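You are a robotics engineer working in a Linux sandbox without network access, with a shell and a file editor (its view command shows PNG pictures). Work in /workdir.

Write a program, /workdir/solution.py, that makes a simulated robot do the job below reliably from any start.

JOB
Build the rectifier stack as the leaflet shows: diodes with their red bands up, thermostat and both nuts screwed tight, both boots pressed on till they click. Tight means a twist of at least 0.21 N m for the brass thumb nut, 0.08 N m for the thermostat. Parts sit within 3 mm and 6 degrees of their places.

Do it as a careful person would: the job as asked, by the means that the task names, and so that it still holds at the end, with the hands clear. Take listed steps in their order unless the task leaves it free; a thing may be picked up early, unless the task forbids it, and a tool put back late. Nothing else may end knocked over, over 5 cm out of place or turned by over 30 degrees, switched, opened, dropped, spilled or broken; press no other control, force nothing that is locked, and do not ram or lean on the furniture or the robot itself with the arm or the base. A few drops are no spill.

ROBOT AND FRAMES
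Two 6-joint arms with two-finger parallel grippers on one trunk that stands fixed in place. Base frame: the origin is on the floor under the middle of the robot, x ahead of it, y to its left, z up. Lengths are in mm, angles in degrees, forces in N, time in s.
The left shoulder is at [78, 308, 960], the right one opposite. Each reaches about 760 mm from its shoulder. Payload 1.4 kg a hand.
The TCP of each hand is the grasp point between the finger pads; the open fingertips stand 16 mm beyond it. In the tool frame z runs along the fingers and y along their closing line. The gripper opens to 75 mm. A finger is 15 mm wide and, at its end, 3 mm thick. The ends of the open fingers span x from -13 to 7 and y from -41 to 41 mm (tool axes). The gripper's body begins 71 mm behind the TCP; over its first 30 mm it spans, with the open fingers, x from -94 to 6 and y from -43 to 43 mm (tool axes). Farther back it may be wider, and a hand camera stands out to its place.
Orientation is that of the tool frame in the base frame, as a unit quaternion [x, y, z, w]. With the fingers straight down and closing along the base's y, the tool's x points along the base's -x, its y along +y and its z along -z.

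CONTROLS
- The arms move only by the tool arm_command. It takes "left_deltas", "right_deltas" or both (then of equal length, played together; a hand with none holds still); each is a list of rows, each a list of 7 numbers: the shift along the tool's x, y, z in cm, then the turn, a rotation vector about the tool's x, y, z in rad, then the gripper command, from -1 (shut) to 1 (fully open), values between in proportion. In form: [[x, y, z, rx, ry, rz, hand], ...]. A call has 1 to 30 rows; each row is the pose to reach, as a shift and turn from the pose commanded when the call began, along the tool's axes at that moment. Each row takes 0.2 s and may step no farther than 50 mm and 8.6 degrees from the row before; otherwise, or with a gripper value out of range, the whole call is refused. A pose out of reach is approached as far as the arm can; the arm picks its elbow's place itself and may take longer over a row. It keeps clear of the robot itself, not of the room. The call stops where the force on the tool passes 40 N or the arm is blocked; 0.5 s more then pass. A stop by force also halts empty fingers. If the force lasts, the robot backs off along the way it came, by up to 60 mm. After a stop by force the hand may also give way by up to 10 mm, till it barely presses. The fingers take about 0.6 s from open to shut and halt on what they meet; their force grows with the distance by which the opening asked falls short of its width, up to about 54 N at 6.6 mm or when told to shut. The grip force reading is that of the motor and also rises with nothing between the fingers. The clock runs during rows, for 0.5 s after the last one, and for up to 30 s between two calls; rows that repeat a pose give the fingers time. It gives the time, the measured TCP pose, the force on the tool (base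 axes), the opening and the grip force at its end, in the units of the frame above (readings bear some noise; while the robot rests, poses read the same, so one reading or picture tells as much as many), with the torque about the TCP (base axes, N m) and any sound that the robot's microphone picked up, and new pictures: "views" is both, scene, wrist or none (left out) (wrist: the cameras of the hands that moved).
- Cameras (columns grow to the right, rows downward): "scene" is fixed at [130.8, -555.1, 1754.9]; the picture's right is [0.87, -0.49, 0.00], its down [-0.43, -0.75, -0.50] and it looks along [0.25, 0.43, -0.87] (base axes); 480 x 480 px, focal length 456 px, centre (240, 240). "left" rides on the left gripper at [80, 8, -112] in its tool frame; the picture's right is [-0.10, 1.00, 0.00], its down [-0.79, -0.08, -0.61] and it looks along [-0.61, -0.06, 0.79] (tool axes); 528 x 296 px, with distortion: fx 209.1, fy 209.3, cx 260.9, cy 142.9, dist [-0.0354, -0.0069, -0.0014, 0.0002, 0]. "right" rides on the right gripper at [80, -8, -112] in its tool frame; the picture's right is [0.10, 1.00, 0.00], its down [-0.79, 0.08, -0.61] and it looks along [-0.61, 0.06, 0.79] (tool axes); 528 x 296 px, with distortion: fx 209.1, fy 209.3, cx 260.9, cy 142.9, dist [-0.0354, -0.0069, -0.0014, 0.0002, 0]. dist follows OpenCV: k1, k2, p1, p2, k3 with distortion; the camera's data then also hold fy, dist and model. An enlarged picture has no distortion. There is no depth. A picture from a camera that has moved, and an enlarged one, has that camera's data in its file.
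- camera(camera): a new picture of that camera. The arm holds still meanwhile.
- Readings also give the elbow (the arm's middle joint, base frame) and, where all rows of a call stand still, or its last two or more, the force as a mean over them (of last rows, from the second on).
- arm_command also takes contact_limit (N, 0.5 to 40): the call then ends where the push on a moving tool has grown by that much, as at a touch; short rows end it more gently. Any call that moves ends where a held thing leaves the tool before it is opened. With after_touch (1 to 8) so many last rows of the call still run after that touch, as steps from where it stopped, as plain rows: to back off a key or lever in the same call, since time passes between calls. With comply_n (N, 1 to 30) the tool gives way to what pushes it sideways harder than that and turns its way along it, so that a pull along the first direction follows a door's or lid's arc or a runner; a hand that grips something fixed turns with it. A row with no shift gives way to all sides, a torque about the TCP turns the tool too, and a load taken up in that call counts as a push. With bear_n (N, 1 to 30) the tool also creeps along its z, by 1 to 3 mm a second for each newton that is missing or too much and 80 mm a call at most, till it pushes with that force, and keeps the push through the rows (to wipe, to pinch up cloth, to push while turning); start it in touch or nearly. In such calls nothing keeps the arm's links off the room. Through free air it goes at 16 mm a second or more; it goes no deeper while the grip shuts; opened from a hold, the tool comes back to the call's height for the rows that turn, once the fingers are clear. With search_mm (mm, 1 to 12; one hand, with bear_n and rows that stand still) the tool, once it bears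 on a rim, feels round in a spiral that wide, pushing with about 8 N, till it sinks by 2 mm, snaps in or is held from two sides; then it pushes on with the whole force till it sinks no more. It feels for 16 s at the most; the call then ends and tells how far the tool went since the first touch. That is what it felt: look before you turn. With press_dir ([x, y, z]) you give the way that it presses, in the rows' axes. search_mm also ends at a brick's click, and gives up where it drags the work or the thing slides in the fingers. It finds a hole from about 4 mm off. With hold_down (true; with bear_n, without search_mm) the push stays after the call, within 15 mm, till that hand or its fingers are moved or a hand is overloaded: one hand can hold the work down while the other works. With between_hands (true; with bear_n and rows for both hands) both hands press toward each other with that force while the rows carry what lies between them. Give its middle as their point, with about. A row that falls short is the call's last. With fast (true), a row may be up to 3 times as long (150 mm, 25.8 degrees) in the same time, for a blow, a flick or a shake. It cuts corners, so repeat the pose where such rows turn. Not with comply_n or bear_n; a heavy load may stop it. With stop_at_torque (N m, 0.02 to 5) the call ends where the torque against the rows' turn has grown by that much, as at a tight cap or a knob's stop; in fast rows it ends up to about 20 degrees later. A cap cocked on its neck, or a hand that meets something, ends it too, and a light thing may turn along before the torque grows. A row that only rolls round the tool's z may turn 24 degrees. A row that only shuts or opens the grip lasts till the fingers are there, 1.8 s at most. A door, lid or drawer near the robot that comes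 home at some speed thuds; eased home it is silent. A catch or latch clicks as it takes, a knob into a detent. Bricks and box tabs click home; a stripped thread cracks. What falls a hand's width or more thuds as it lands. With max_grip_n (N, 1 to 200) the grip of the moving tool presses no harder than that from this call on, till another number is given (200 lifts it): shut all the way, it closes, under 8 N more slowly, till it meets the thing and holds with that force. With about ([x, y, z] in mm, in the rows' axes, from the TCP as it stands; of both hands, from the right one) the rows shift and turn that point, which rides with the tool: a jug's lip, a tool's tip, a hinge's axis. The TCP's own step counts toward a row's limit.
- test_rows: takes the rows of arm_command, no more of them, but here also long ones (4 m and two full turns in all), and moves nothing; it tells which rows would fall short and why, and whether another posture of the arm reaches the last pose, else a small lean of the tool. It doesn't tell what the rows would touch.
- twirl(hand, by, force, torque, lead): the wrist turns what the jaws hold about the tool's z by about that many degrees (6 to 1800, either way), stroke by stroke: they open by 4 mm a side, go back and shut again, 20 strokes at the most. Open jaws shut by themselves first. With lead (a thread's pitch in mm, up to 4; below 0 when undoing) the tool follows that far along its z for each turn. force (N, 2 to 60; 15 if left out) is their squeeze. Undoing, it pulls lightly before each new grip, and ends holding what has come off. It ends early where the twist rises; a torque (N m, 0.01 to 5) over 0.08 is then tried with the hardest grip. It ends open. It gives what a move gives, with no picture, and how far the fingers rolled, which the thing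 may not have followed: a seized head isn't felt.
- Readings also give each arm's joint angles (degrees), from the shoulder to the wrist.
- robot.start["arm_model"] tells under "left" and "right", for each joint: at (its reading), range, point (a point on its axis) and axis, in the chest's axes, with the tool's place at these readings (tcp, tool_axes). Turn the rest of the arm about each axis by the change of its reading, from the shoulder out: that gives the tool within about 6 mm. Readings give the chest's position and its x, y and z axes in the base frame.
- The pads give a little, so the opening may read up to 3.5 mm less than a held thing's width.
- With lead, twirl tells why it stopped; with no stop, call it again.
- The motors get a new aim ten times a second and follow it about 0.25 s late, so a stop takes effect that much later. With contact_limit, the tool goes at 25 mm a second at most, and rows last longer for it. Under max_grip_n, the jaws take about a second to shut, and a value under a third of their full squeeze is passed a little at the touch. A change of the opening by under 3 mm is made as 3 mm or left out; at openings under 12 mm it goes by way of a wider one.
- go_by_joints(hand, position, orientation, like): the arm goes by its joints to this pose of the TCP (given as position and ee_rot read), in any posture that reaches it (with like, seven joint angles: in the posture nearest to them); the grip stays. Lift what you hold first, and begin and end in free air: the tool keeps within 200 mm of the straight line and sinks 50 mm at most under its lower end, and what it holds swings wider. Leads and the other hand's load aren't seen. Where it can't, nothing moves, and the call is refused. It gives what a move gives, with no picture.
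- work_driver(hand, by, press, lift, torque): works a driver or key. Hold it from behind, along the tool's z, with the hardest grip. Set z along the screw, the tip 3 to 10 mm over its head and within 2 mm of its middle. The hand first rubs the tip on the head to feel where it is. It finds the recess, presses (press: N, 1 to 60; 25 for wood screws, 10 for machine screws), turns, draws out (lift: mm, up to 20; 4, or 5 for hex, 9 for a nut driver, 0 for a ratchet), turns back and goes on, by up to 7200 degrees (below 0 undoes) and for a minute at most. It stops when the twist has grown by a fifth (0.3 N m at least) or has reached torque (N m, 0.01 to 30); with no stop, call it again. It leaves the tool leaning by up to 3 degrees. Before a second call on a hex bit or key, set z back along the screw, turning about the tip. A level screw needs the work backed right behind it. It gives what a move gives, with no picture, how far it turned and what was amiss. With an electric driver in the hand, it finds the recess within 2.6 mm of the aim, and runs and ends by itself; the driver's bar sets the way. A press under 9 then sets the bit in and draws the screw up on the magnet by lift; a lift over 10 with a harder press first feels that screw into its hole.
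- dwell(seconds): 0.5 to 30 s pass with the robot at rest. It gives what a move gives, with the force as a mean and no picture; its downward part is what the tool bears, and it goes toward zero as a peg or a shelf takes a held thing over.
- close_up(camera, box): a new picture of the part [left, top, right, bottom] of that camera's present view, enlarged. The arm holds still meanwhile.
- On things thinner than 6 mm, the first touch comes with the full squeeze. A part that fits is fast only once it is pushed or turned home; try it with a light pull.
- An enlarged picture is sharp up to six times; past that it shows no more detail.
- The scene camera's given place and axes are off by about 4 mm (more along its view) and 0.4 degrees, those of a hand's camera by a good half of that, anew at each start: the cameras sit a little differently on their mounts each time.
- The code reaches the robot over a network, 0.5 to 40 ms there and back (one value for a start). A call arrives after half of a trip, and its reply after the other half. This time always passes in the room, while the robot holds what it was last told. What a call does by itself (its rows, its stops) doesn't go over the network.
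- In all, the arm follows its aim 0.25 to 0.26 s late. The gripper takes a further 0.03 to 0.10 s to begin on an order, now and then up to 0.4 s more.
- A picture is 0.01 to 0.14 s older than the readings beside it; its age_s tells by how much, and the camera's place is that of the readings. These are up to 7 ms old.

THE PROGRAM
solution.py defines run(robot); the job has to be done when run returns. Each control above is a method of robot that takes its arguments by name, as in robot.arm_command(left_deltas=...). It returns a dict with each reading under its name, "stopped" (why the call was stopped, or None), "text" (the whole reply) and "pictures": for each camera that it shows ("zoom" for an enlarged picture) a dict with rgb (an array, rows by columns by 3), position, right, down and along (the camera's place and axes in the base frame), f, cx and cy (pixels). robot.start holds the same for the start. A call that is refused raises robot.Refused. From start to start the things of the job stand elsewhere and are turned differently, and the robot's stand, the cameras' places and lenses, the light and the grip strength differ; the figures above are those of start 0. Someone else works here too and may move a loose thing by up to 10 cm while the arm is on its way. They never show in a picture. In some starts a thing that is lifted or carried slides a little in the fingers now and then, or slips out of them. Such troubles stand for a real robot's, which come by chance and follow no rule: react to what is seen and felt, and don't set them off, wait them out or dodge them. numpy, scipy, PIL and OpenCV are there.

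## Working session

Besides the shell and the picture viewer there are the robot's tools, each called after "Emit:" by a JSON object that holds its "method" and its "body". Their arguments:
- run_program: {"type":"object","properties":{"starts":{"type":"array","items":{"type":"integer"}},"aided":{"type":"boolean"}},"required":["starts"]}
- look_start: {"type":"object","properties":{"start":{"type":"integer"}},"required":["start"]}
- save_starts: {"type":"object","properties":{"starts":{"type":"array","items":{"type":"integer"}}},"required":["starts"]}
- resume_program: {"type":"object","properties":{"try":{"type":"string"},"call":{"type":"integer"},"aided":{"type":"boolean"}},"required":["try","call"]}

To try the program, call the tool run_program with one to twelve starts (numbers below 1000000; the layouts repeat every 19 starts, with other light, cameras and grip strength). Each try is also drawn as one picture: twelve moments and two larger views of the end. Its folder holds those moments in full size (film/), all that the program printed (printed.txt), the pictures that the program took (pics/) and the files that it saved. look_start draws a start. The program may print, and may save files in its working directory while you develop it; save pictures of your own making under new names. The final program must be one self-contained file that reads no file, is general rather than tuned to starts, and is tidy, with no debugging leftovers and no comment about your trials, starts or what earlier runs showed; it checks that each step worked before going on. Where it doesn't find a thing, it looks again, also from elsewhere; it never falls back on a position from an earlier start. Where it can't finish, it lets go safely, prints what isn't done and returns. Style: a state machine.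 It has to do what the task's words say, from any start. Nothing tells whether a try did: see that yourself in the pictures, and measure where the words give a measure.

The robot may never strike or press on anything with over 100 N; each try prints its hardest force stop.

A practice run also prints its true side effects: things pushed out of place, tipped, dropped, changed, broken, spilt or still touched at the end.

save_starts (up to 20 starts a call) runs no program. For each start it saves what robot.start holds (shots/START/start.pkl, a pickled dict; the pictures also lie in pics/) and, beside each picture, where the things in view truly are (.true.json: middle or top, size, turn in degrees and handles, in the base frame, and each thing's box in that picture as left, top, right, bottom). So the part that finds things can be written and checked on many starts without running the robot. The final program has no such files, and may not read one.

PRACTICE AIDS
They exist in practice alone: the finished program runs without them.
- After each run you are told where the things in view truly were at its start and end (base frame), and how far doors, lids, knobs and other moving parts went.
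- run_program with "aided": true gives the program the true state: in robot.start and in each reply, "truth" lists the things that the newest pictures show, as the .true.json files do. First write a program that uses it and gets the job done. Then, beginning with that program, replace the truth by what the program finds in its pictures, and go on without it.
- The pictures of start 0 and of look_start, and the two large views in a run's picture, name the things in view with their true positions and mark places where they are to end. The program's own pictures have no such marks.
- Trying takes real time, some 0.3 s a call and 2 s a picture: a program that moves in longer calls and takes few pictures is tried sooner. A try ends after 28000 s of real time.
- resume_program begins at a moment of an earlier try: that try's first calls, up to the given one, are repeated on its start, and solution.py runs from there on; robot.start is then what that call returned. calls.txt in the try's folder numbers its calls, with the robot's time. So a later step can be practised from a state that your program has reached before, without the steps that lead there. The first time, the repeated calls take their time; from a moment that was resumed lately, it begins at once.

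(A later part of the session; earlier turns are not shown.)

View /tmp/a.png

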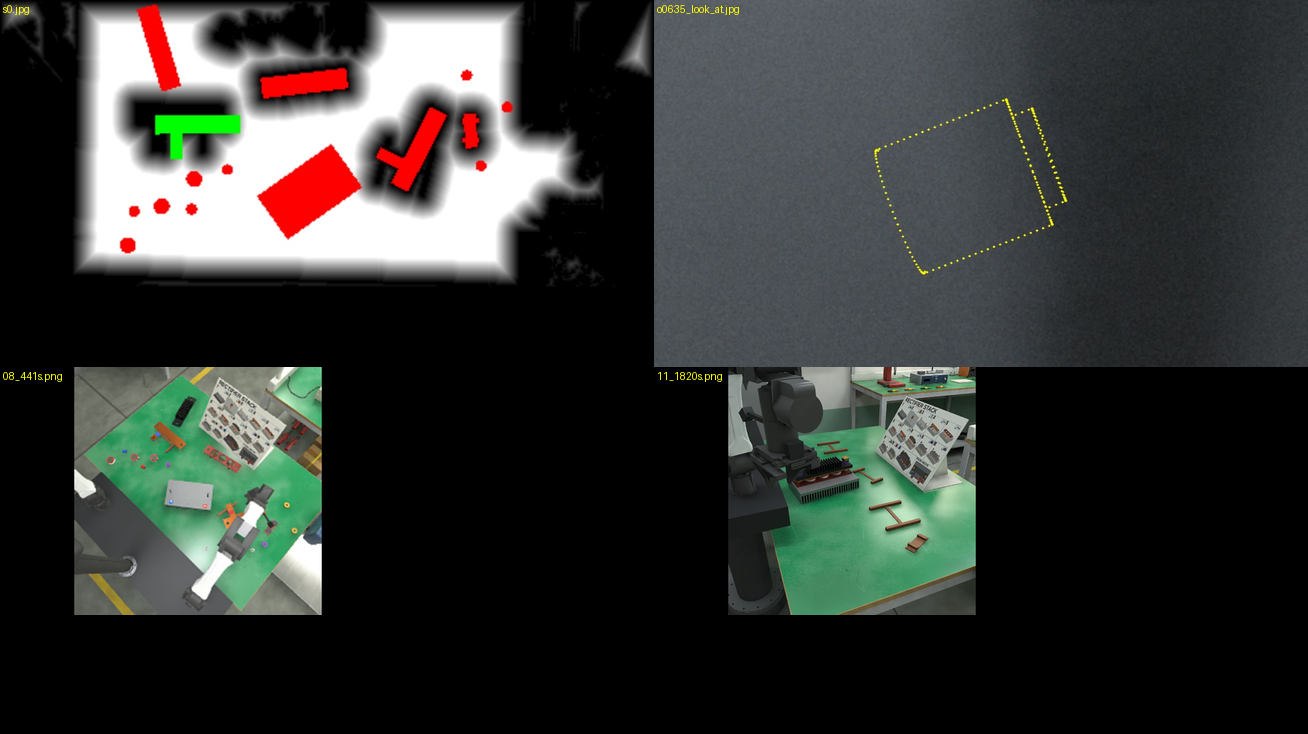

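```bash
cd /workdir/dev; ls; wc -l *.py; cat mk.sh
```

```text
arm.py
arm_overhead.py
body.pkl
c1.py
c2.py
c3.py
c4.py
calviews.py
ck_a1.pkl
ck_a2.pkl
ck_a3.pkl
ck_a4.pkl
ck_a5.pkl
ck_a6.pkl
ck_a7.pkl
ck_a8.pkl
ck_a9.pkl
ck_b.pkl
ck_t0.pkl
data.py
dimfit.py
dv.py
e1.py
e2.py
e3.py
e4.py
e5.py
e6.py
ed.py
exp.py
exp_lib.py
fake.py
find.py
fit.py
hand.py
job.py
job_v1.py
job_v2.py
job_v3.py
kin.py
kin0.py
kin_old.py
layouts.pkl
leans.py
lg.py
logp.py
m1.py
mk.sh
mkscene.py
mkstate.py
off.py
parts.py
parts0.py
plan.py
q.py
rl.py
sheet.py
start_tmp.pkl
states.pkl
sum.sh
t1.py
t2.py
t3.py
t4.py
t5.py
t6.py
t_base.py
t_body.py
t_body2.py
t_body3.py
t_dims.py
t_find.py
t_fric.py
t_fuse.py
t_hand.py
t_kin.py
t_lag.py
t_lay.py
t_m2.py
t_map.py
t_plan.py
tr.sh
trace.py
truths.pkl
worlds.pkl
x1.py
x10.py
x11.py
x12.py
x2.py
x3.py
x4.py
x5.py
x6.py
x7.py
x8.py
x9.py
xlib.py
   167 arm.py
   207 arm_overhead.py
    35 c1.py
    37 c2.py
    14 c3.py
    36 c4.py
    27 calviews.py
    30 data.py
    45 dimfit.py
    18 dv.py
    12 e1.py
    32 e2.py
    23 e3.py
    35 e4.py
    42 e5.py
    16 e6.py
     9 ed.py
    13 exp.py
    45 exp_lib.py
    22 fake.py
   303 find.py
   336 fit.py
   211 hand.py
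   799 job.py
   613 job_v1.py
   712 job_v2.py
   775 job_v3.py
   144 kin.py
    19 kin0.py
   123 kin_old.py
    15 leans.py
     7 lg.py
    11 logp.py
    18 m1.py
    11 mkscene.py
    14 mkstate.py
    25 off.py
   154 parts.py
    12 parts0.py
   578 plan.py
    10 q.py
    14 rl.py
    13 sheet.py
    16 t1.py
    38 t2.py
     5 t3.py
     6 t4.py
    36 t5.py
    25 t6.py
     9 t_base.py
    20 t_body.py
    14 t_body2.py
    14 t_body3.py
    68 t_dims.py
    19 t_find.py
    37 t_fric.py
    22 t_fuse.py
    19 t_hand.py
    16 t_kin.py
    17 t_lag.py
    22 t_lay.py
    13 t_m2.py
    13 t_map.py
    36 t_plan.py
   110 trace.py
    16 x1.py
    16 x10.py
    19 x11.py
    28 x12.py
    22 x2.py
    14 x3.py
    19 x4.py
    15 x5.py
    49 x6.py
    42 x7.py
    24 x8.py
    17 x9.py
   113 xlib.py
  6751 total
#!/bin/bash
# mk.sh            -> traced solution;  mk.sh RUN CALL STATE -> traced, resuming;  mk.sh final -> plain
cd /workdir/dev; F="kin.py fit.py parts.py hand.py arm.py calviews.py find.py plan.py job.py"
if [ "$1" = final ]; then cat $F > ../solution.py; exit; fi
cat $F trace.py > ../solution.py
if [ -n "$1" ]; then echo "RESUME=('$(basename /workdir/runs/$1*)',$2,'$3')" >> ../solution.py; else echo "RESUME=None" >> ../solution.py; fi
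```

```bash
cd /workdir/dev; sed -n 1,330p job.py
```

```text
# --------------------------------------------------------- the state machine

MATES = {DIODE: LOCATOR, BLUE_BOOT: LOWER_BAR, RED_BOOT: UPPER_BAR}
SLEEVE_TOP = PLATE_Z + 36
BASE_CORNERS = np.r_[grid((-120, 120), (-70, 70), 0), grid((-120, 120), (-70, 70), PLATE_Z), grid((-STUD_X, STUD_X), (0,), STUD_TOP)]
STUD_GRIP = round_grip(4, (PLATE_Z + 27, 8))
LOOSE_RISE = {THERMOSTAT: 3, NUT: 9, BLUE_BOOT: 4, RED_BOOT: 4}
SCREW_GRIP_N = {THERMOSTAT: 40, NUT: 200}
TIGHT_NM = {THERMOSTAT: 0.15, NUT: 0.29}
NUT_PITCH = 1.25


class State(Enum):
    FIND_BASE = auto()
    CALIBRATE = auto()
    SURVEY = auto()
    SITE_BASE = auto()
    TOW = auto()
    CHOOSE_PART = auto()
    PLAN = auto()
    INSPECT = auto()
    SEARCH = auto()
    RAKE = auto()
    GRASP = auto()
    DRAG = auto()
    CARRY = auto()
    SET_DOWN = auto()
    ALIGN = auto()
    INSERT = auto()
    LOWER = auto()
    VERIFY = auto()
    SCREW = auto()
    PRESS = auto()
    RECOVER = auto()
    FINISH = auto()
    DONE = auto()


def turned(T, centre, degrees):
    return twist(T, np.r_[0, 0, 0, 0, 0, np.radians(degrees)], centre)


def ledges(kind, place):
    """The heights above its place at which a part can be caught on its way down."""
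    return [entry_rise(kind, place)] + ([SLEEVE_TOP - place[2, 3]] if kind.radius is None else [])


def rise_of(kind, T, goal):
    """How far above its goal a part is: a long one at its higher end."""
    return apply(inv(goal) @ T, grid((0,) if kind.radius else (-STUD_X, STUD_X), (0,), 0))[:, 2].max()


class Job:
    """The state machine: each state is the method of its name, which gives the next state."""

    def __init__(self, robot):
        self.robot = robot
        self.arms = [Arm(robot, hand) for hand in SIDE]
        self.scene = Scene()
        self.rng = np.random.default_rng(1)
        self.steps = list(STEPS)
        self.tries = Counter()
        self.views, self.sweeps = [], 0
        self.sited, self.pull, self.tow_way = False, None, []
        self.part = self.move = self.seated = self.trouble = None
        self.banned, self.ledges = [], []
        self.just_seen = self.fastened = self.base_lost = False
        self.rise = self.seems = 0.0

    def run(self, state=State.FIND_BASE):
        while state is not State.DONE:
            state = self.step(state)

    def step(self, state):
        try:
            return getattr(self, state.name.lower())()
        except (Trouble, self.robot.Refused) as trouble:
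            self.trouble = str(trouble)
            return State.DONE if state is State.FINISH else State.RECOVER

    def again(self, what, limit):
        """Count a try at something within the step at hand; False once there have been too many."""
        self.tries[what] += 1
        return self.tries[what] <= limit

    @property
    def arm(self):
        return self.move.arm

    @property
    def place(self):
        return self.steps[0][1]

    @property
    def goal(self):
        return self.scene.base.T @ self.place

    def approach_rise(self):
        """The height above its place to which the part is carried: more for a long one, which may sag."""
        return entry_rise(self.part.kind, self.place) + (14 if self.part.kind.radius else 24)

    # ---- moving

    def travel(self, arm, tool):
        for other in self.arms:
            if other is not arm and apart(other.aim, polar_pose(other.hand, 72, 260, 1000))[0] > 30:
                self.park(other)
        self.follow_route(arm, tool)

    def follow_route(self, arm, tool):
        arm.anchor()
        stopped = arm.run(self.scene.route(arm, tool, None if arm.hold is None else self.part))
        if stopped:
            raise Trouble(stopped)
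        arm.anchor()

    def park(self, arm):
        tool = polar_pose(arm.hand, 72, 260, 1000)
        if arm.tool[2, 3] < 930 and self.scene.things:
            self.follow_route(arm, tool)
        else:
            arm.swing(tool)
        arm.adrift = True

    def let_go(self, arm, opening, height=HOVER):
        arm.grip(opening)
        arm.hold = None
        arm.rise(height)
        arm.anchor()

    # ---- looking

    def sweep(self):
        """Views of the whole table, each time from somewhat other places."""
        views, by = [], (0, 11, -7)[self.sweeps % 3]
        self.sweeps += 1
        for arm in self.arms:
            self.park(arm)
        for arm in self.arms:
            arm.opening = 0
            for tool in ([polar_pose(arm.hand, a + by, 250, 1000) for a in (50, 20, -10, -40)]
                         + [polar_pose(arm.hand, a + by, 425, 960, 7) for a in (-44, -22, 0, 22, 44)]):
                arm.swing(tool)
                views.append(arm.picture(grow=4))
            self.park(arm)
        return views

    def look_at(self, arm, part):
        """Fit a part near where it is taken to lie; True if it shows there."""
        view, others, kind = arm.picture(part.corners, margin=16), self.scene.others(part), part.kind
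        fit = Fit(part.T, -1)
        for shift, reach in ((3, 30), (9, 70)):
            sigma = (shift, shift, 1.5, 1 + 4 * part.lying, 1 + 4 * part.lying, 10) if kind.radius else (shift, shift, 2, 2, 2, 0.6 * shift)
            wider = max((locate_part([view], kind, turned(part.T, part.middle, a), sigma, part.middle, others, reach, bred=2)
                         for a in ((0, 30, -30, 180) if part.lying else (0,))), key=lambda f: f.merit)
            fit = wider if wider.merit > fit.merit + 0.06 else fit
            if fit.merit > 0.65:
                break
        if fit.merit < 0.65 and max(fit.merit, 0) * colour_score([view], part.look, settled(kind, fit.T), others) < 0.42 ** 2:
            return False
        part.T, self.seems = rested(kind, fit.T, view.eye)
        return True

    def find(self, views, kinds, low, high):
        """Add to the scene the missing parts of these kinds that show between two corners, on the table or on the stack."""
        scene = self.scene
        corners = scene.base.corners[:, :2]
        areas = [(low, high, TABLE_Z)]
        if self.sited and (low < corners.max(0)).all() and (corners.min(0) < high).all():
            areas += [(corners.min(0), corners.max(0), floor) for floor in scene.floors()]
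        for area in areas:
            scene.things += find_things(views, {kind: kind.count - len(scene.of(kind)) for kind in kinds}, list(scene.things), *area)

    def look_in_hand(self, view):
        """Fit the held part in the tool's frame; True if it shows between the fingers."""
        arm, kind = self.arm, self.part.kind
        seen = copy.copy(view)
        seen.T = inv(arm.model.fingers)
        fit = Fit(arm.hold)
        for sigma, enough in (((1.5, 1, 1.5, 2, 3, 2), 0.78), ((4, 1.5, 4, 3, 8, 2), 0.55), ((7, 2, 7, 10, 16, 3), 0)):
            wider = locate_part([seen], kind, arm.hold, sigma, np.array([0, 0, 10.0]), reach=14, tries=2, bred=3)
            fit = wider if wider.merit > fit.merit + 0.06 else fit
            if fit.merit > enough:
                break
        if fit.merit > 0.3:
            arm.hold = fit.T
        self.part.T = view.T @ arm.model.fingers @ arm.hold
        return fit.merit > 0.3

    def look_at_base(self, views, focus):
        """The base's pose as these views show it, most exact at a point of it. The scene's base follows."""
        scene, base, shape = self.scene, self.scene.base, Shape().add(BASE.shape)
        hiding = any(arm.hold is not None for arm in self.arms) and self.part.kind.radius is None
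        bars = [thing for thing in scene.of(LOWER_BAR) + scene.of(UPPER_BAR) if thing.built and hiding]
        for bar in bars:
            shape.add(bar.kind.shape, *bar.place[:3, 3])
        pivot = apply(base.T, focus)
        fit = locate(views, shape, base.T, (2.5, 2.5, 2, 0.4, 0.4, 0.8), pivot, scene.others(base, *bars), 10)
        if fit.merit < 0.7:
            wider = locate(views, shape, base.T, (6, 6, 2, 0.4, 0.4, 2), pivot, scene.others(base, *bars), 24, (0, -2, 2), bred=3)
            fit = wider if wider.merit > fit.merit + 0.04 else fit
        if fit.merit < 0.5:
            loose = [(thing.kind.shape, thing.T) for thing in scene.loose]
            wide = locate(views, shape, base.T, (30, 30, 2, 0.4, 0.4, 10), pivot, loose, 90, (0, -4, 4, -9, 9, -15, 15))
            fit = wide if wide.merit > fit.merit and wide.count > 70 else fit
        self.base_lost = fit.merit < 0.3
        if self.base_lost:
            raise Trouble('the lower heat sink is not where it was')
        self.scene.move_base(levelled(fit.T, focus))
        return fit.T

    def look_at_place(self, arm, points):
        """A close view of some points at the place in work, and the pose that this place has in it."""
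        scene, place = self.scene, self.place
        wide, close = arm.picture(), arm.picture(points, margin=8)
        focus = apply(inv(scene.base.T), points.mean(0))
        frame = self.look_at_base([wide, close], focus)
        if self.part.kind in MATES:
            mate = scene.of(MATES[self.part.kind])[0]
            fit = refine([close, wide], mate.kind.shape, frame @ mate.place, (0.8, 0.8, 0.5, 0.3, 0.3, 0.4), apply(frame, focus),
                         scene.others(mate))
            frame = fit.T @ inv(mate.place) if fit.share > 0.4 else frame
        return close, frame @ place

    # ---- states: getting to know the table

    def find_base(self):
        self.views = self.sweep()
        T = find_base(self.views)
        if T is None:
            return State.FIND_BASE if self.again('find base', 2) else self.give_up('the lower heat sink was not found')
        self.scene.things = [Thing(BASE, T)]
        return State.CALIBRATE

    def calibrate(self):
        calibration = Calibration({arm.hand: arm.model for arm in self.arms}, self.scene.base.T)
        for arm in self.arms:
            options, good = base_view_poses(arm, calibration.base, self.rng), 0
            for _ in range(min(len(options), 14)):
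                tool, _ = options.pop(int(np.argmax([calibration.gain(arm.hand, T, noise) for T, noise in options])))
                arm.swing(tool)
                doubt, top = calibration.doubt(arm.hand, arm.read()), calibration.top()
                view = arm.picture(apply(calibration.base, BASE_CORNERS), margin=10 + 2 * doubt[:3].max(), grow=4)
                reach = np.clip(2.5 * min(doubt[:3].max(), 25) * view.f / np.linalg.norm(view.eye - top), 6, 80)
                fit = locate([view], BASE.shape, calibration.base, np.minimum(2 * doubt, np.repeat([40, 8], 3)), top,
                             reach=reach, turns=(0,) if doubt[5] < 1 else (-6, -3, 0, 3, 6))
                self.views.append(view)
                if fit.share > 0.6:
                    calibration.add(arm.hand, view, fit)
                    good += 1
                if good == 9:
                    break
            if good < 4:
                self.park(arm)
                return State.FIND_BASE if self.again('find base', 2) else self.give_up('the cameras could not be calibrated')
            self.measure_fingers(arm)
            self.park(arm)
        self.scene.base.T = calibration.base
        for view in self.views:
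            view.T, view.colours = view.arm.model.camera(view.read), {}
        for arm in self.arms:
            arm.balance = white_balance([view for view in self.views if view.arm is arm], calibration.base)
        return State.SURVEY

    def measure_fingers(self, arm):
        """Where the fingertips are in the camera's frame."""
        arm.swing(polar_pose(arm.hand, 0, 300, 940, -10))
        shapes = {}
        for opening in (70, 20):
            gap = arm.grip(opening)
            view = arm.picture(apply(arm.tool, [(6, -45, 16), (6, 45, 16), (6, 0, -15)]))
            view.T, view.blocked[:] = arm.model.mount, False
            shapes[view] = finger_shape(gap)
        fit = locate(list(shapes), shapes, np.eye(4), (3, 3, 3, 0.2, 0.2, 0.2), np.array([6, 0, 10.0]), reach=24)
        if fit.share > 0.35:
            arm.model.fingers = inv(arm.model.mount) @ fit.T @ pose(None, (-0.9, 0, 2.3))

    def survey(self):
        scene = self.scene
        views, self.views = self.views or self.sweep(), []
        earlier = scene.loose
        scene.things = [thing for thing in scene.things if thing not in earlier]
        if self.sweeps > 1:
            try:
                self.look_at_base(best_views(views, apply(scene.base.T, BASE_CORNERS), (), 3), (0, 0, PLATE_Z))
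            except Trouble:
                T = find_base(views)
                if T is None:
                    raise
                scene.move_base(T)
        self.base_lost = False
        self.find(views, LOOSE_KINDS, MAP_LOW, MAP_HIGH)
        for thing in earlier:
            if len(scene.of(thing.kind)) < thing.kind.count and all(apart(thing.T, other.T)[0] > 20 for other in scene.of(thing.kind)):
                scene.things.append(thing)
        scene.add_washer_rest()
        scene.map_mat(views)
        self.part = None
        return State.SITE_BASE

    # ---- states: bringing the base within easy reach

    def site_base(self):
        if not self.sited and self.again('site', 12):
            self.pull, self.tow_way, in_the_way = plan_tow(self.scene, self.arms)
            if in_the_way:
                self.part, self.banned = in_the_way[0], []
                return State.PLAN
            if self.pull:
                return State.TOW
        if not self.sited:
            self.sited, self.tow_way = True, []
            self.tries.clear()
        return State.CHOOSE_PART

    def tow(self):
        scene, (side, shift), self.part = self.scene, self.pull, None
        stud = np.array([side * STUD_X, 0, 0])
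        tools = shifted((spins(NUT)[:, None] @ STUD_GRIP.poses).reshape(-1, 4, 4), apply(scene.base.T, stud))
        after = copy.copy(scene)
        after.things = [thing for thing in scene.things if thing.kind is not BASE] + [Thing(BASE, towed(scene.base.T, side, shift)[-1])]
        costs = [scene.hand_cost(arm, tools, STUD_GRIP.opening, [], 50) + after.hand_cost(arm, shifted(tools, shift), STUD_GRIP.opening, [], 50)
                 for arm in self.arms]
        k, g = np.unravel_index(np.argmin(costs), np.shape(costs))
        if not np.isfinite(costs[k][g]):
            self.tries['site'] = 99
            return State.SITE_BASE
        arm, tool = self.arms[k], tools[g]
        arm.opening = STUD_GRIP.opening
```

```bash
cd /workdir/dev; sed -n 330,799p job.py
```

```text
        arm.opening = STUD_GRIP.opening
        self.travel(arm, shifted(tool, 50 * UP))
        before = apply(scene.base.T, stud)
        error = apply(self.look_at_base([arm.picture()], stud + STUD_TOP * UP), stud) - before
        if np.linalg.norm(error) > 15:
            return State.SURVEY
        tool = shifted(tool, error)
        if arm.line(tool, 10):
            raise Trouble('the hand met something on its way to a stud')
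        if abs(arm.grip(0, max_grip_n=30) - STUD_GRIP.width) < 3:
            arm.line(shifted(tool, shift + 6 * unit(shift)), 8)
            arm.line(shifted(arm.aim, -4 * unit(shift)), 4)
            scene.move_base(towed(scene.base.T, side, (arm.tool[:3, 3] - tool[:3, 3]) * (1, 1, 0))[-1])
        self.let_go(arm, STUD_GRIP.opening, 50)
        self.travel(arm, self.overview(arm, apply(scene.base.T, [0, 0, 0])))
        self.look_at_base([arm.picture()], stud + PLATE_Z * UP)
        return State.SITE_BASE

    def overview(self, arm, point):
        """A high tool pose from which the camera sees the table round a point."""
        away = (point - arm_base(arm.hand))[:2]
        azimuth = np.degrees(np.arctan2(away[1], away[0])) * arm.side
        return polar_pose(arm.hand, np.clip(azimuth, -55, 70), np.clip(np.linalg.norm(away) - 20, 240, 450), 930, 0)

    # ---- states: fetching a part

    def choose_part(self):
        if not self.steps:
            return State.FINISH
        kind = self.steps[0][0]
        for thing in self.scene.of(kind):
            if thing.built and thing.place is self.place:
                self.part, self.fastened = thing, False
                return State.SCREW
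        options = sorted((thing for thing in self.scene.of(kind) if not thing.built), key=lambda thing: apart(thing.T, self.goal)[0])
        if not options:
            return State.SURVEY if self.again('survey', 3) else self.give_up('no %s was found' % kind.name)
        self.part, self.banned = options[self.tries['no way'] % len(options)], []
        return State.PLAN

    def plan(self):
        scene, part = self.scene, self.part
        if not self.again('plan', 24 if self.sited else 40):
            return self.give_up('the %s could not be brought to its place' % part.kind.name)
        for elbow in (EASY_ELBOW, STRETCHED_ELBOW):
            for arm in self.arms:
                arm.model.least_elbow = elbow
            if self.sited:
                move = plan_move(scene, self.arms, part, self.goal, self.approach_rise(), banned=self.banned)
            else:
                move = plan_move(scene, self.arms, part, None, keep_clear=[Thing(BASE, T) for T in self.tow_way], banned=self.banned)
            if move is None or len(self.banned) > 1 and min(reaches(part.middle)) > 600:
                move = plan_rake(scene, self.arms, part) or move
            if move:
                self.move = move
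                return State.INSPECT
        if not self.sited:
            self.tries['site'] = 99
            return State.SITE_BASE
        if not self.again('no way', 3):
            return self.give_up('no grasp was found for the %s' % part.kind.name)
        others = [thing for thing in scene.of(part.kind) if not thing.built]
        return State.CHOOSE_PART if self.tries['no way'] % len(others) else State.SURVEY

    def inspect(self):
        """Go over the part, and set the grasp by a close look."""
        arm, move, part = self.arm, self.move, self.part
        hover, then = shifted(move.tool, HOVER * UP), State.RAKE if move.purpose == 'rake' else State.GRASP
        seen, self.just_seen = self.just_seen and max(np.divide(apart(arm.tool, hover), (40, 20))) < 1, False
        arm.opening = move.grip.opening
        self.travel(arm, hover)
        if seen:
            return then
        before = Thing(part.kind, part.T)
        if not self.look_at(arm, part):
            self.banned.append(move.tool)
            return State.SEARCH
        if part.kind.radius and (then is State.RAKE or not part.lying):
            tool = shifted(move.tool, part.middle - before.middle)
        else:
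            tool = part.T @ inv(before.T) @ move.tool
        distance, angle = apart(tool, move.tool)
        if distance > 12 or angle > 25 or np.isinf(self.scene.hand_cost(arm, tool[None], move.grip.opening, [part], 25)[0]):
            self.just_seen = True
            return State.PLAN
        move.tool = tool
        return then

    def search(self):
        """Look round the place where the part was last, from three sides."""
        arm, part, scene = self.arm, self.part, self.scene
        if not self.again('search', 14):
            return self.give_up('the %s could not be made out' % part.kind.name)
        views, middle = [arm.picture()], part.middle
        azimuth = np.degrees(np.arctan2(*(middle - arm_base(arm.hand))[1::-1])) * arm.side
        radius = np.linalg.norm((middle - arm_base(arm.hand))[:2])
        arm.opening = 0
        for by in (-14, 14):
            self.travel(arm, polar_pose(arm.hand, np.clip(azimuth + by, -55, 70), np.clip(radius - 110, 240, 450), 930, 7))
            views.append(arm.picture(grow=4))
        scene.things.remove(part)
        known = list(scene.things)
        self.find(views, [part.kind], middle[:2] - 170, middle[:2] + 170)
        found = [thing for thing in scene.things if thing not in known]
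        if not found:
            self.part = None
            return State.SURVEY
        self.part = min(found, key=lambda thing: np.linalg.norm(thing.middle - middle))
        if np.linalg.norm(self.part.middle - middle) > 10:
            self.banned = []
        return State.PLAN if self.sited else State.SITE_BASE

    def rake(self):
        """Draw the part nearer under a fingertip, which the wrist bears down."""
        arm, part, tool = self.arm, self.part, shifted(self.move.tool, self.seems * UP)
        shift = (self.move.target[:3, 3] - part.T[:3, 3]) * (1, 1, 0)
        pressing = [arm.model.nodded(shifted(tool, share * shift), 6) for share in np.linspace(0, 1, 5)]
        if not arm.line(tool, 8) and not arm.line(pressing[0], 4):
            arm.run(arm.rows(pressing, 4))
            arm.line(shifted(tool, shift), 4)
            part.T = shifted(part.T, shift)
        self.let_go(arm, 0)
        self.banned = []
        return State.SEARCH

    def grasp(self):
        """Come down round the part, feeling for what it lies on where the fingertips go that low, and grip it."""
        arm, move, part, tool = self.arm, self.move, self.part, shifted(self.move.tool, self.seems * UP)
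        tips = apply(inv(part.T) @ move.tool, PAD_END)[:, 2].min()
        arm.lags, feel = [], abs(tips) < 1 and not part.lying
        for height, step in ((5, 10),) + (((-1.5, 4), (-4, 2.5)) if feel else ((0, 4),)):
            if height > -2:
                arm.note_lag()
            missed = arm.line(arm.toward(shifted(tool, height * UP)), step)
            over = arm.tool[2, 3] - tool[2, 3]
            missed = missed or apart(arm.tool, shifted(tool, np.clip(over, min(height, 0), max(height, 0)) * UP))[0] > 4 + max(height, 0) / 2
            if missed or height < 0 and over > height + 1.5:
                break
        error = apply(inv(tool), arm.tool[:3, 3])
        if missed or not self.fits_grip(arm.grip(0, max_grip_n=30 if part.kind.radius else 200)):
            self.banned.append(move.tool)
            self.let_go(arm, move.grip.opening)
            return State.PLAN
        arm.hold = shifted(inv(move.tool) @ part.T, -error * (1, 0, 1))
        if move.purpose == 'drag':
            return State.DRAG
        if arm.rise(30, 8) or not self.fits_grip(arm.gap):
            raise Trouble('the %s did not come up' % part.kind.name)
        return State.CARRY

    def fits_grip(self, gap):
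        return -5 < gap - self.move.grip.width < 3.5

    def drag(self):
        arm, move, part = self.arm, self.move, self.part
        shift = (move.target[:3, 3] - part.T[:3, 3]) * (1, 1, 0)
        start = arm.tool
        arm.line(shifted(arm.aim, shift + (start[2, 3] - arm.aim[2, 3] + 0.5) * UP), 6)
        part.T = shifted(part.T, (arm.tool[:3, 3] - start[:3, 3]) * (1, 1, 0))
        self.let_go(arm, move.grip.opening)
        self.banned = []
        return State.SEARCH

    def carry(self):
        arm, move, part = self.arm, self.move, self.part
        self.look_in_hand(arm.picture(Thing(part.kind, arm.tool @ arm.hold).corners, margin=10))
        if move.purpose != 'build':
            return State.SET_DOWN
        self.ledges, self.fastened = ledges(part.kind, self.place), False
        tool, cost = self.best_spin(self.goal, self.approach_rise())
        if np.isinf(cost):
            move.target = None
            return State.SET_DOWN
        self.travel(arm, shifted(tool, self.approach_rise() * UP))
        arm.lags = []
        arm.note_lag()
        self.tries['tap'] = 0
        return State.ALIGN

    def best_spin(self, target, lift, near=None):
        """Of the tool poses that have the held part at a target, the best or the nearest to another, and its cost."""
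        arm, part = self.arm, self.part
        turns = pose(rot(np.radians(np.arange(360))[:, None] * UP)) if near is not None and part.kind.radius else spins(part.kind)
        tools = target @ turns @ inv(arm.hold)
        if near is not None:
            tools = min(tools, key=lambda T: apart(T, near)[1])[None]
        costs = self.scene.hand_cost(arm, shifted(tools, (self.move.grip.sink + 1.5) * UP), self.move.grip.opening, [part], lift, 20)
        return tools[costs.argmin()], costs.min()

    def release_height(self, tool):
        """How far above a tool pose the fingers keep off what is below them."""
        balls = hand_balls(self.arm.hand, self.move.grip.width + 4)
        heights = np.arange(0, 12, 0.5)
        pts = apply(tool, balls[:, :3]) + heights[:, None, None] * UP
        return heights[np.argmax(self.scene.clearance(pts, balls[:, 3], [self.part]).min(1) > -0.3)]

    def set_down(self):
        """Put the held part on the table: where the move has it go, else at any free place."""
        arm, move, part = self.arm, self.move, self.part
        tool, cost = (None, np.inf) if move.target is None else self.best_spin(move.target, 30)
        if np.isinf(cost):
            poses, prices = relay_poses(self.scene, part, [Thing(BASE, T) for T in self.tow_way])
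            options = [(*self.best_spin(T, 30), price + np.linalg.norm(T[:2, 3] - (400, arm.tool[1, 3])) / 100)
                       for T, price in zip(poses, prices)]
            tool, cost, _ = min(options, key=lambda option: option[1] + option[2], default=(None, np.inf, 0))
        if np.isinf(cost):
            raise Trouble('there is no room to put down the %s' % part.kind.name)
        target = tool @ arm.hold
        self.travel(arm, shifted(tool, 30 * UP))
        self.look_in_hand(arm.picture(Thing(part.kind, arm.tool @ arm.hold).corners, margin=10))
        tool = self.best_spin(target, 30, tool)[0]
        tool = shifted(tool, self.release_height(tool) * UP)
        arm.lags = []
        for height, step in ((5, 10), (-0.7, 2.5)):
            arm.note_lag()
            if arm.line(arm.toward(shifted(tool, height * UP)), step):
                break
        part.T = settled(part.kind, target)
        self.let_go(arm, move.grip.opening)
        self.banned = []
        if self.base_lost:
            return State.SURVEY
        if not self.look_at(arm, part):
            return State.SEARCH
        return State.PLAN if self.sited else State.SITE_BASE

    # ---- states: building it in

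    def align(self):
        """Look at the held part and at what it goes on, and work out where the hand has it in its place."""
        arm, part, ledge = self.arm, self.part, self.ledges[0]
        if not self.fits_grip(arm.gap):
            raise Trouble('the %s slipped out' % part.kind.name)
        part.T = arm.tool @ arm.hold
        entry = self.goal[:3, 3] + np.outer((ledge, max(ledge - 25, 0)), UP)
        view, goal = self.look_at_place(arm, np.r_[part.corners, entry])
        self.look_in_hand(view)
        self.seated = self.best_spin(goal, ledge, arm.tool)[0]
        distance, angle = apart(arm.tool, shifted(self.seated, self.height() * UP))
        if (distance > 6 or angle > 4) and self.again('align', 8):
            self.hover(ledge + 9)
            return State.ALIGN
        return State.INSERT

    def height(self):
        """How far the hand is above where it has the part in its place."""
        return self.arm.tool[2, 3] - self.seated[2, 3]

    def posed(self, height, aside=(0, 0), roll=0.0, yaw=0.0):
        """The tool pose with the held part at a height above its place: beside it, rolled about its length, turned."""
        hold = self.arm.hold
        return self.seated @ hold @ pose(rot_z(np.radians(yaw)) @ rot_x(-np.radians(roll)), (*aside, height)) @ inv(hold)

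    def sink(self, tool, step):
        stopped = self.arm.line(self.arm.toward(tool), step)
        if stopped:
            raise Trouble(stopped)

    def hover(self, *place):
        """Take the held part to a pose in free air."""
        tool = self.posed(*place)
        self.sink(tool, 6)
        distance, angle = apart(self.arm.tool, tool)
        if distance > 9 or angle > 4:
            raise Trouble('the %s is caught' % self.part.kind.name)
        self.arm.note_lag()

    def wiggle(self, ledge):
        """Work a long part over the sleeves: rolled, so that they meet the low sides of its holes first."""
        arm, k = self.arm, np.arange(60)
        way = max((1, -1), key=lambda way: min(arm.model.slack(self.posed(ledge + 4, roll=11 * way), arm.gap), 15))
        self.hover(ledge + 4, (0, 2.5 * way), 11 * way)
        sway = ramp(k, 59, 50)[:, None] * np.c_[3.5 * np.sin(0.487 * k), way * (5 * np.cos(0.785 * k) - 2), np.sin(0.338 * k)]
        heights, rolls = ledge + np.interp(k, (0, 44, 59), (1.8, -2.6, -7)), 11 * way * ramp(k, 56, 40)
        stopped = arm.run([arm.model.command(arm.toward(self.posed(height, (x, y), roll, yaw)))
                           for height, roll, (x, y, yaw) in zip(heights, rolls, sway)])
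        if stopped:
            raise Trouble(stopped)

    def insert(self):
        """Try the part on the next ledge, each time a little elsewhere, till it goes past."""
        arm, part, ledge = self.arm, self.part, self.ledges[0]
        depths = (5, 9) if part.kind in (COLLAR, WASHER) else (5,)
        for _ in range(3 if part.kind.radius else 1):
            if not self.again('tap', 24 if part.kind.radius else 8):
                raise Trouble('the %s does not go on' % part.kind.name)
            count = max(self.tries['tap'] - 2, 0) * bool(part.kind.radius)
            aside = 0.45 * np.sqrt(count) * np.array([np.cos(2.4 * count), np.sin(2.4 * count)])
            if part.kind.radius is None and len(self.ledges) == 1:
                self.wiggle(ledge)
            else:
                self.hover(ledge + 3, aside)
                for depth in depths:
                    self.sink(self.posed(ledge - depth, aside), 2)
                    if self.height() > ledge - depth + 2.5:
                        break
            height = self.height()
            if part.kind.radius is None and height < ledge - 2:
                goal = self.seated @ arm.hold
                self.look_in_hand(arm.picture(Thing(part.kind, arm.tool @ arm.hold).corners, margin=8))
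                height = rise_of(part.kind, part.T, goal)
            if height < ledge - depths[-1] + 2.5:
                self.ledges.pop(0)
                self.seated, self.tries['tap'] = self.posed(0, aside), 0
                if not self.ledges:
                    return State.LOWER
                break
        self.hover(self.ledges[0] + 7)
        return State.ALIGN

    def lower(self):
        """Take the part down till it rests or is held up, and let go of it."""
        arm, part = self.arm, self.part
        end = max(self.release_height(self.seated), LOOSE_RISE.get(part.kind, 0) - 0.5)
        start = self.height()
        for height in np.linspace(start, end, int(max(start - end, 0) / 9) + 2)[1:] if start > end else ():
            self.sink(self.posed(height), 4)
            if self.height() > height + 3:
                break
        part.T, self.rise = self.goal, LOOSE_RISE.get(part.kind, 0)
        self.let_go(arm, self.move.grip.width + 9, max(entry_rise(part.kind, self.place) - self.height(), 30))
        return State.VERIFY

    def look_at_seat(self, arm):
        """Fit the part at its place; gives the fit, how far above the place it is, and whether it is in it."""
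        part, loose = self.part, self.rise
        view, goal = self.look_at_place(arm, np.r_[part.corners, part.corners + 10 * UP])
        others = self.scene.others(part)
        fit = locate([view], part.kind.shape, shifted(goal, loose * UP), (0.6, 0.6, 2, 1, 1, 0.4), None, others, 10, bred=2)
        if fit.merit < 0.6:
            rises = (0, 6) + tuple(ledges(part.kind, self.place))
            wide = max((locate([view], part.kind.shape, shifted(goal, rise * UP), (1.5, 1.5, 5, 5, 5, 1), None, others, 30, bred=2)
                        for rise in rises), key=lambda f: f.merit)
            fit = wide if wide.merit > fit.merit + 0.1 else fit
        rise = rise_of(part.kind, fit.T, goal)
        return fit, rise, rise < loose + 3 and np.linalg.norm((fit.T - goal)[:2, 3]) < 3.5

    def verify(self):
        """See how the part sits at its place, and choose what it still needs."""
        arm, part = self.arm, self.part
        if not self.again('verify', 12):
            return self.give_up('the %s does not sit right' % part.kind.name)
        part.T, part.place, part.built = self.goal, self.place, False
        fit, rise, seated = self.look_at_seat(arm)
        if fit.merit < 0.45 or not seated:
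            arm.opening = FULL_GAP
            self.travel(arm, plan_look(self.scene, arm, part))
            fit, rise, seated = max(self.look_at_seat(arm), (fit, rise, seated), key=lambda look: look[0].merit * min(look[0].count, 60))
        if fit.merit < 0.3:
            return State.SEARCH
        if not seated:
            part.T, self.banned = settled(part.kind, fit.T), []
            return State.PLAN
        part.built, self.rise = True, rise
        if part.kind in LOOSE_RISE and not self.fastened:
            return State.SCREW if part.kind in TIGHT_NM else State.PRESS
        self.steps.pop(0)
        self.tries.clear()
        self.part = None
        return State.CHOOSE_PART

    def approach(self, arm, tool, grip):
        """Bring an empty hand over a pose at the part in its place; gives that pose as a fresh look has it."""
        if arm is None:
            raise Trouble('no hand gets at the %s' % self.part.kind.name)
        self.move, arm.opening = Move(arm, grip, tool, None, 'fasten', 0), grip.opening
        before = self.goal
        self.travel(arm, shifted(tool, HOVER * UP))
        return shifted(tool, self.look_at_place(arm, self.part.corners)[1][:3, 3] - before[:3, 3])

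    def screw(self):
        """Turn the part stroke by stroke till it holds the twist asked for.

        The first nut is only run down at first: tightened alone, it would tilt the stack.
        """
        kind, grip, tight = self.part.kind, GRIPS[self.part.kind][0], TIGHT_NM[self.part.kind]
        arm, planned, half = plan_strokes(self.scene, self.arms, self.part, self.goal, grip.opening)
        centre = self.goal[:3, 3]
        tool = self.approach(arm, planned, grip)
        centre = centre + tool[:3, 3] - planned[:3, 3]

        def turn(first, last, step):
            angles = np.linspace(first, last, int(abs(last - first) / step) + 2)
            return [arm.model.command(shifted(turned(tool, centre, a), (1 + a / half / 2) * UP)) for a in angles]

        def angle():
            return np.degrees(rotvec(arm.aim[:3, :3] @ tool[:3, :3].T)[2])

        if arm.line(shifted(tool, UP), 8):
            raise Trouble('the hand met something on its way to the %s' % kind.name)
        for_now, firm = any(place is self.place for _, place in self.steps[1:]), 0
        for _ in range(int(180 * (self.rise - 1.2) / NUT_PITCH / half) if for_now else 2500 // half):
            back = [arm.commanded] + turn(angle(), half, 20)
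            arm.play(back + back[-1:] * 4, [grip.width + 9] * (len(back) + 2) + [0, 0], fast=True, max_grip_n=SCREW_GRIP_N[kind])
            if not self.fits_grip(arm.gap):
                raise Trouble('the fingers missed the %s' % kind.name)
            if arm.run(turn(half, -half, 8)[1:], stop_at_torque=0.7 * tight):
                if for_now:
                    break
                arm.run(turn(angle(), angle() - 14, 4)[1:])
            firm = firm + 1 if abs(arm.torque[2]) > 0.65 * tight else 0
            if abs(arm.torque[2]) > tight and firm > 1 or firm > 3:
                break
        else:
            if not for_now:
                raise Trouble('the %s does not get tight' % kind.name)
        self.fastened, self.rise = True, 2.0 * for_now
        self.let_go(arm, grip.width + 9, 30)
        return State.VERIFY

    def press(self):
        """Push the part down with the shut fingertips till it clicks."""
        arm, tool = plan_press(self.scene, self.arms, self.part)
        tool = self.approach(arm, tool, FINGERTIP)
        for height in np.arange(3, -14, -2.5):
            stopped = arm.line(shifted(tool, height * UP), 8 if height == 3 else 2.5)
            self.fastened |= arm.heard('snap')
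            if stopped or self.fastened or arm.tool[2, 3] - arm.aim[2, 3] > 9:
                break
        self.rise *= not self.fastened
        self.let_go(arm, 0, 45)
        return State.VERIFY

    # ---- states: trouble, and the end

    def give_up(self, reason):
        self.trouble = reason
        return State.FINISH

    def recover(self):
        """Get the hands free and clear, then find out where the part in work is."""
        if not self.again('recover', 8):
            return State.FINISH
        part = self.part
        for arm in self.arms:
            arm.model.least_elbow = EASY_ELBOW
            if arm.hold is not None:
                part.T = arm.tool @ arm.hold
                if self.fits_grip(arm.gap):
                    arm.line(shifted(arm.tool, 30 * UP), 6)
                    if self.move.purpose == 'build' and not self.base_lost and self.again('anew', 2):
                        return State.CARRY
                    self.move.target, self.move.purpose = None, 'relay'
                    return State.SET_DOWN
                arm.hold = None
            if arm.tool[2, 3] < 900:
                self.let_go(arm, self.move.grip.opening if part and self.move else arm.gap + 10, 45)
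        if part is None or self.move is None or self.base_lost:
            return State.SURVEY
        at_place = part.kind is self.steps[0][0] and np.linalg.norm(part.T[:2, 3] - self.goal[:2, 3]) < 12
        return State.VERIFY if at_place else State.SEARCH

    def finish(self):
        if self.steps:
            print('Stopped: %s.' % self.trouble)
            print('Not done: ' + ', '.join(kind.name for kind, _ in self.steps))
        else:
            print('The rectifier stack is built.')
        if self.move and self.arm.hold is not None:
            self.move.target = None
            self.step(State.SET_DOWN)
        for arm in self.arms:
            if arm.hold is not None:
                self.let_go(arm, FULL_GAP)
            self.park(arm)
        return State.DONE


def run(robot):
    Job(robot).run()
```

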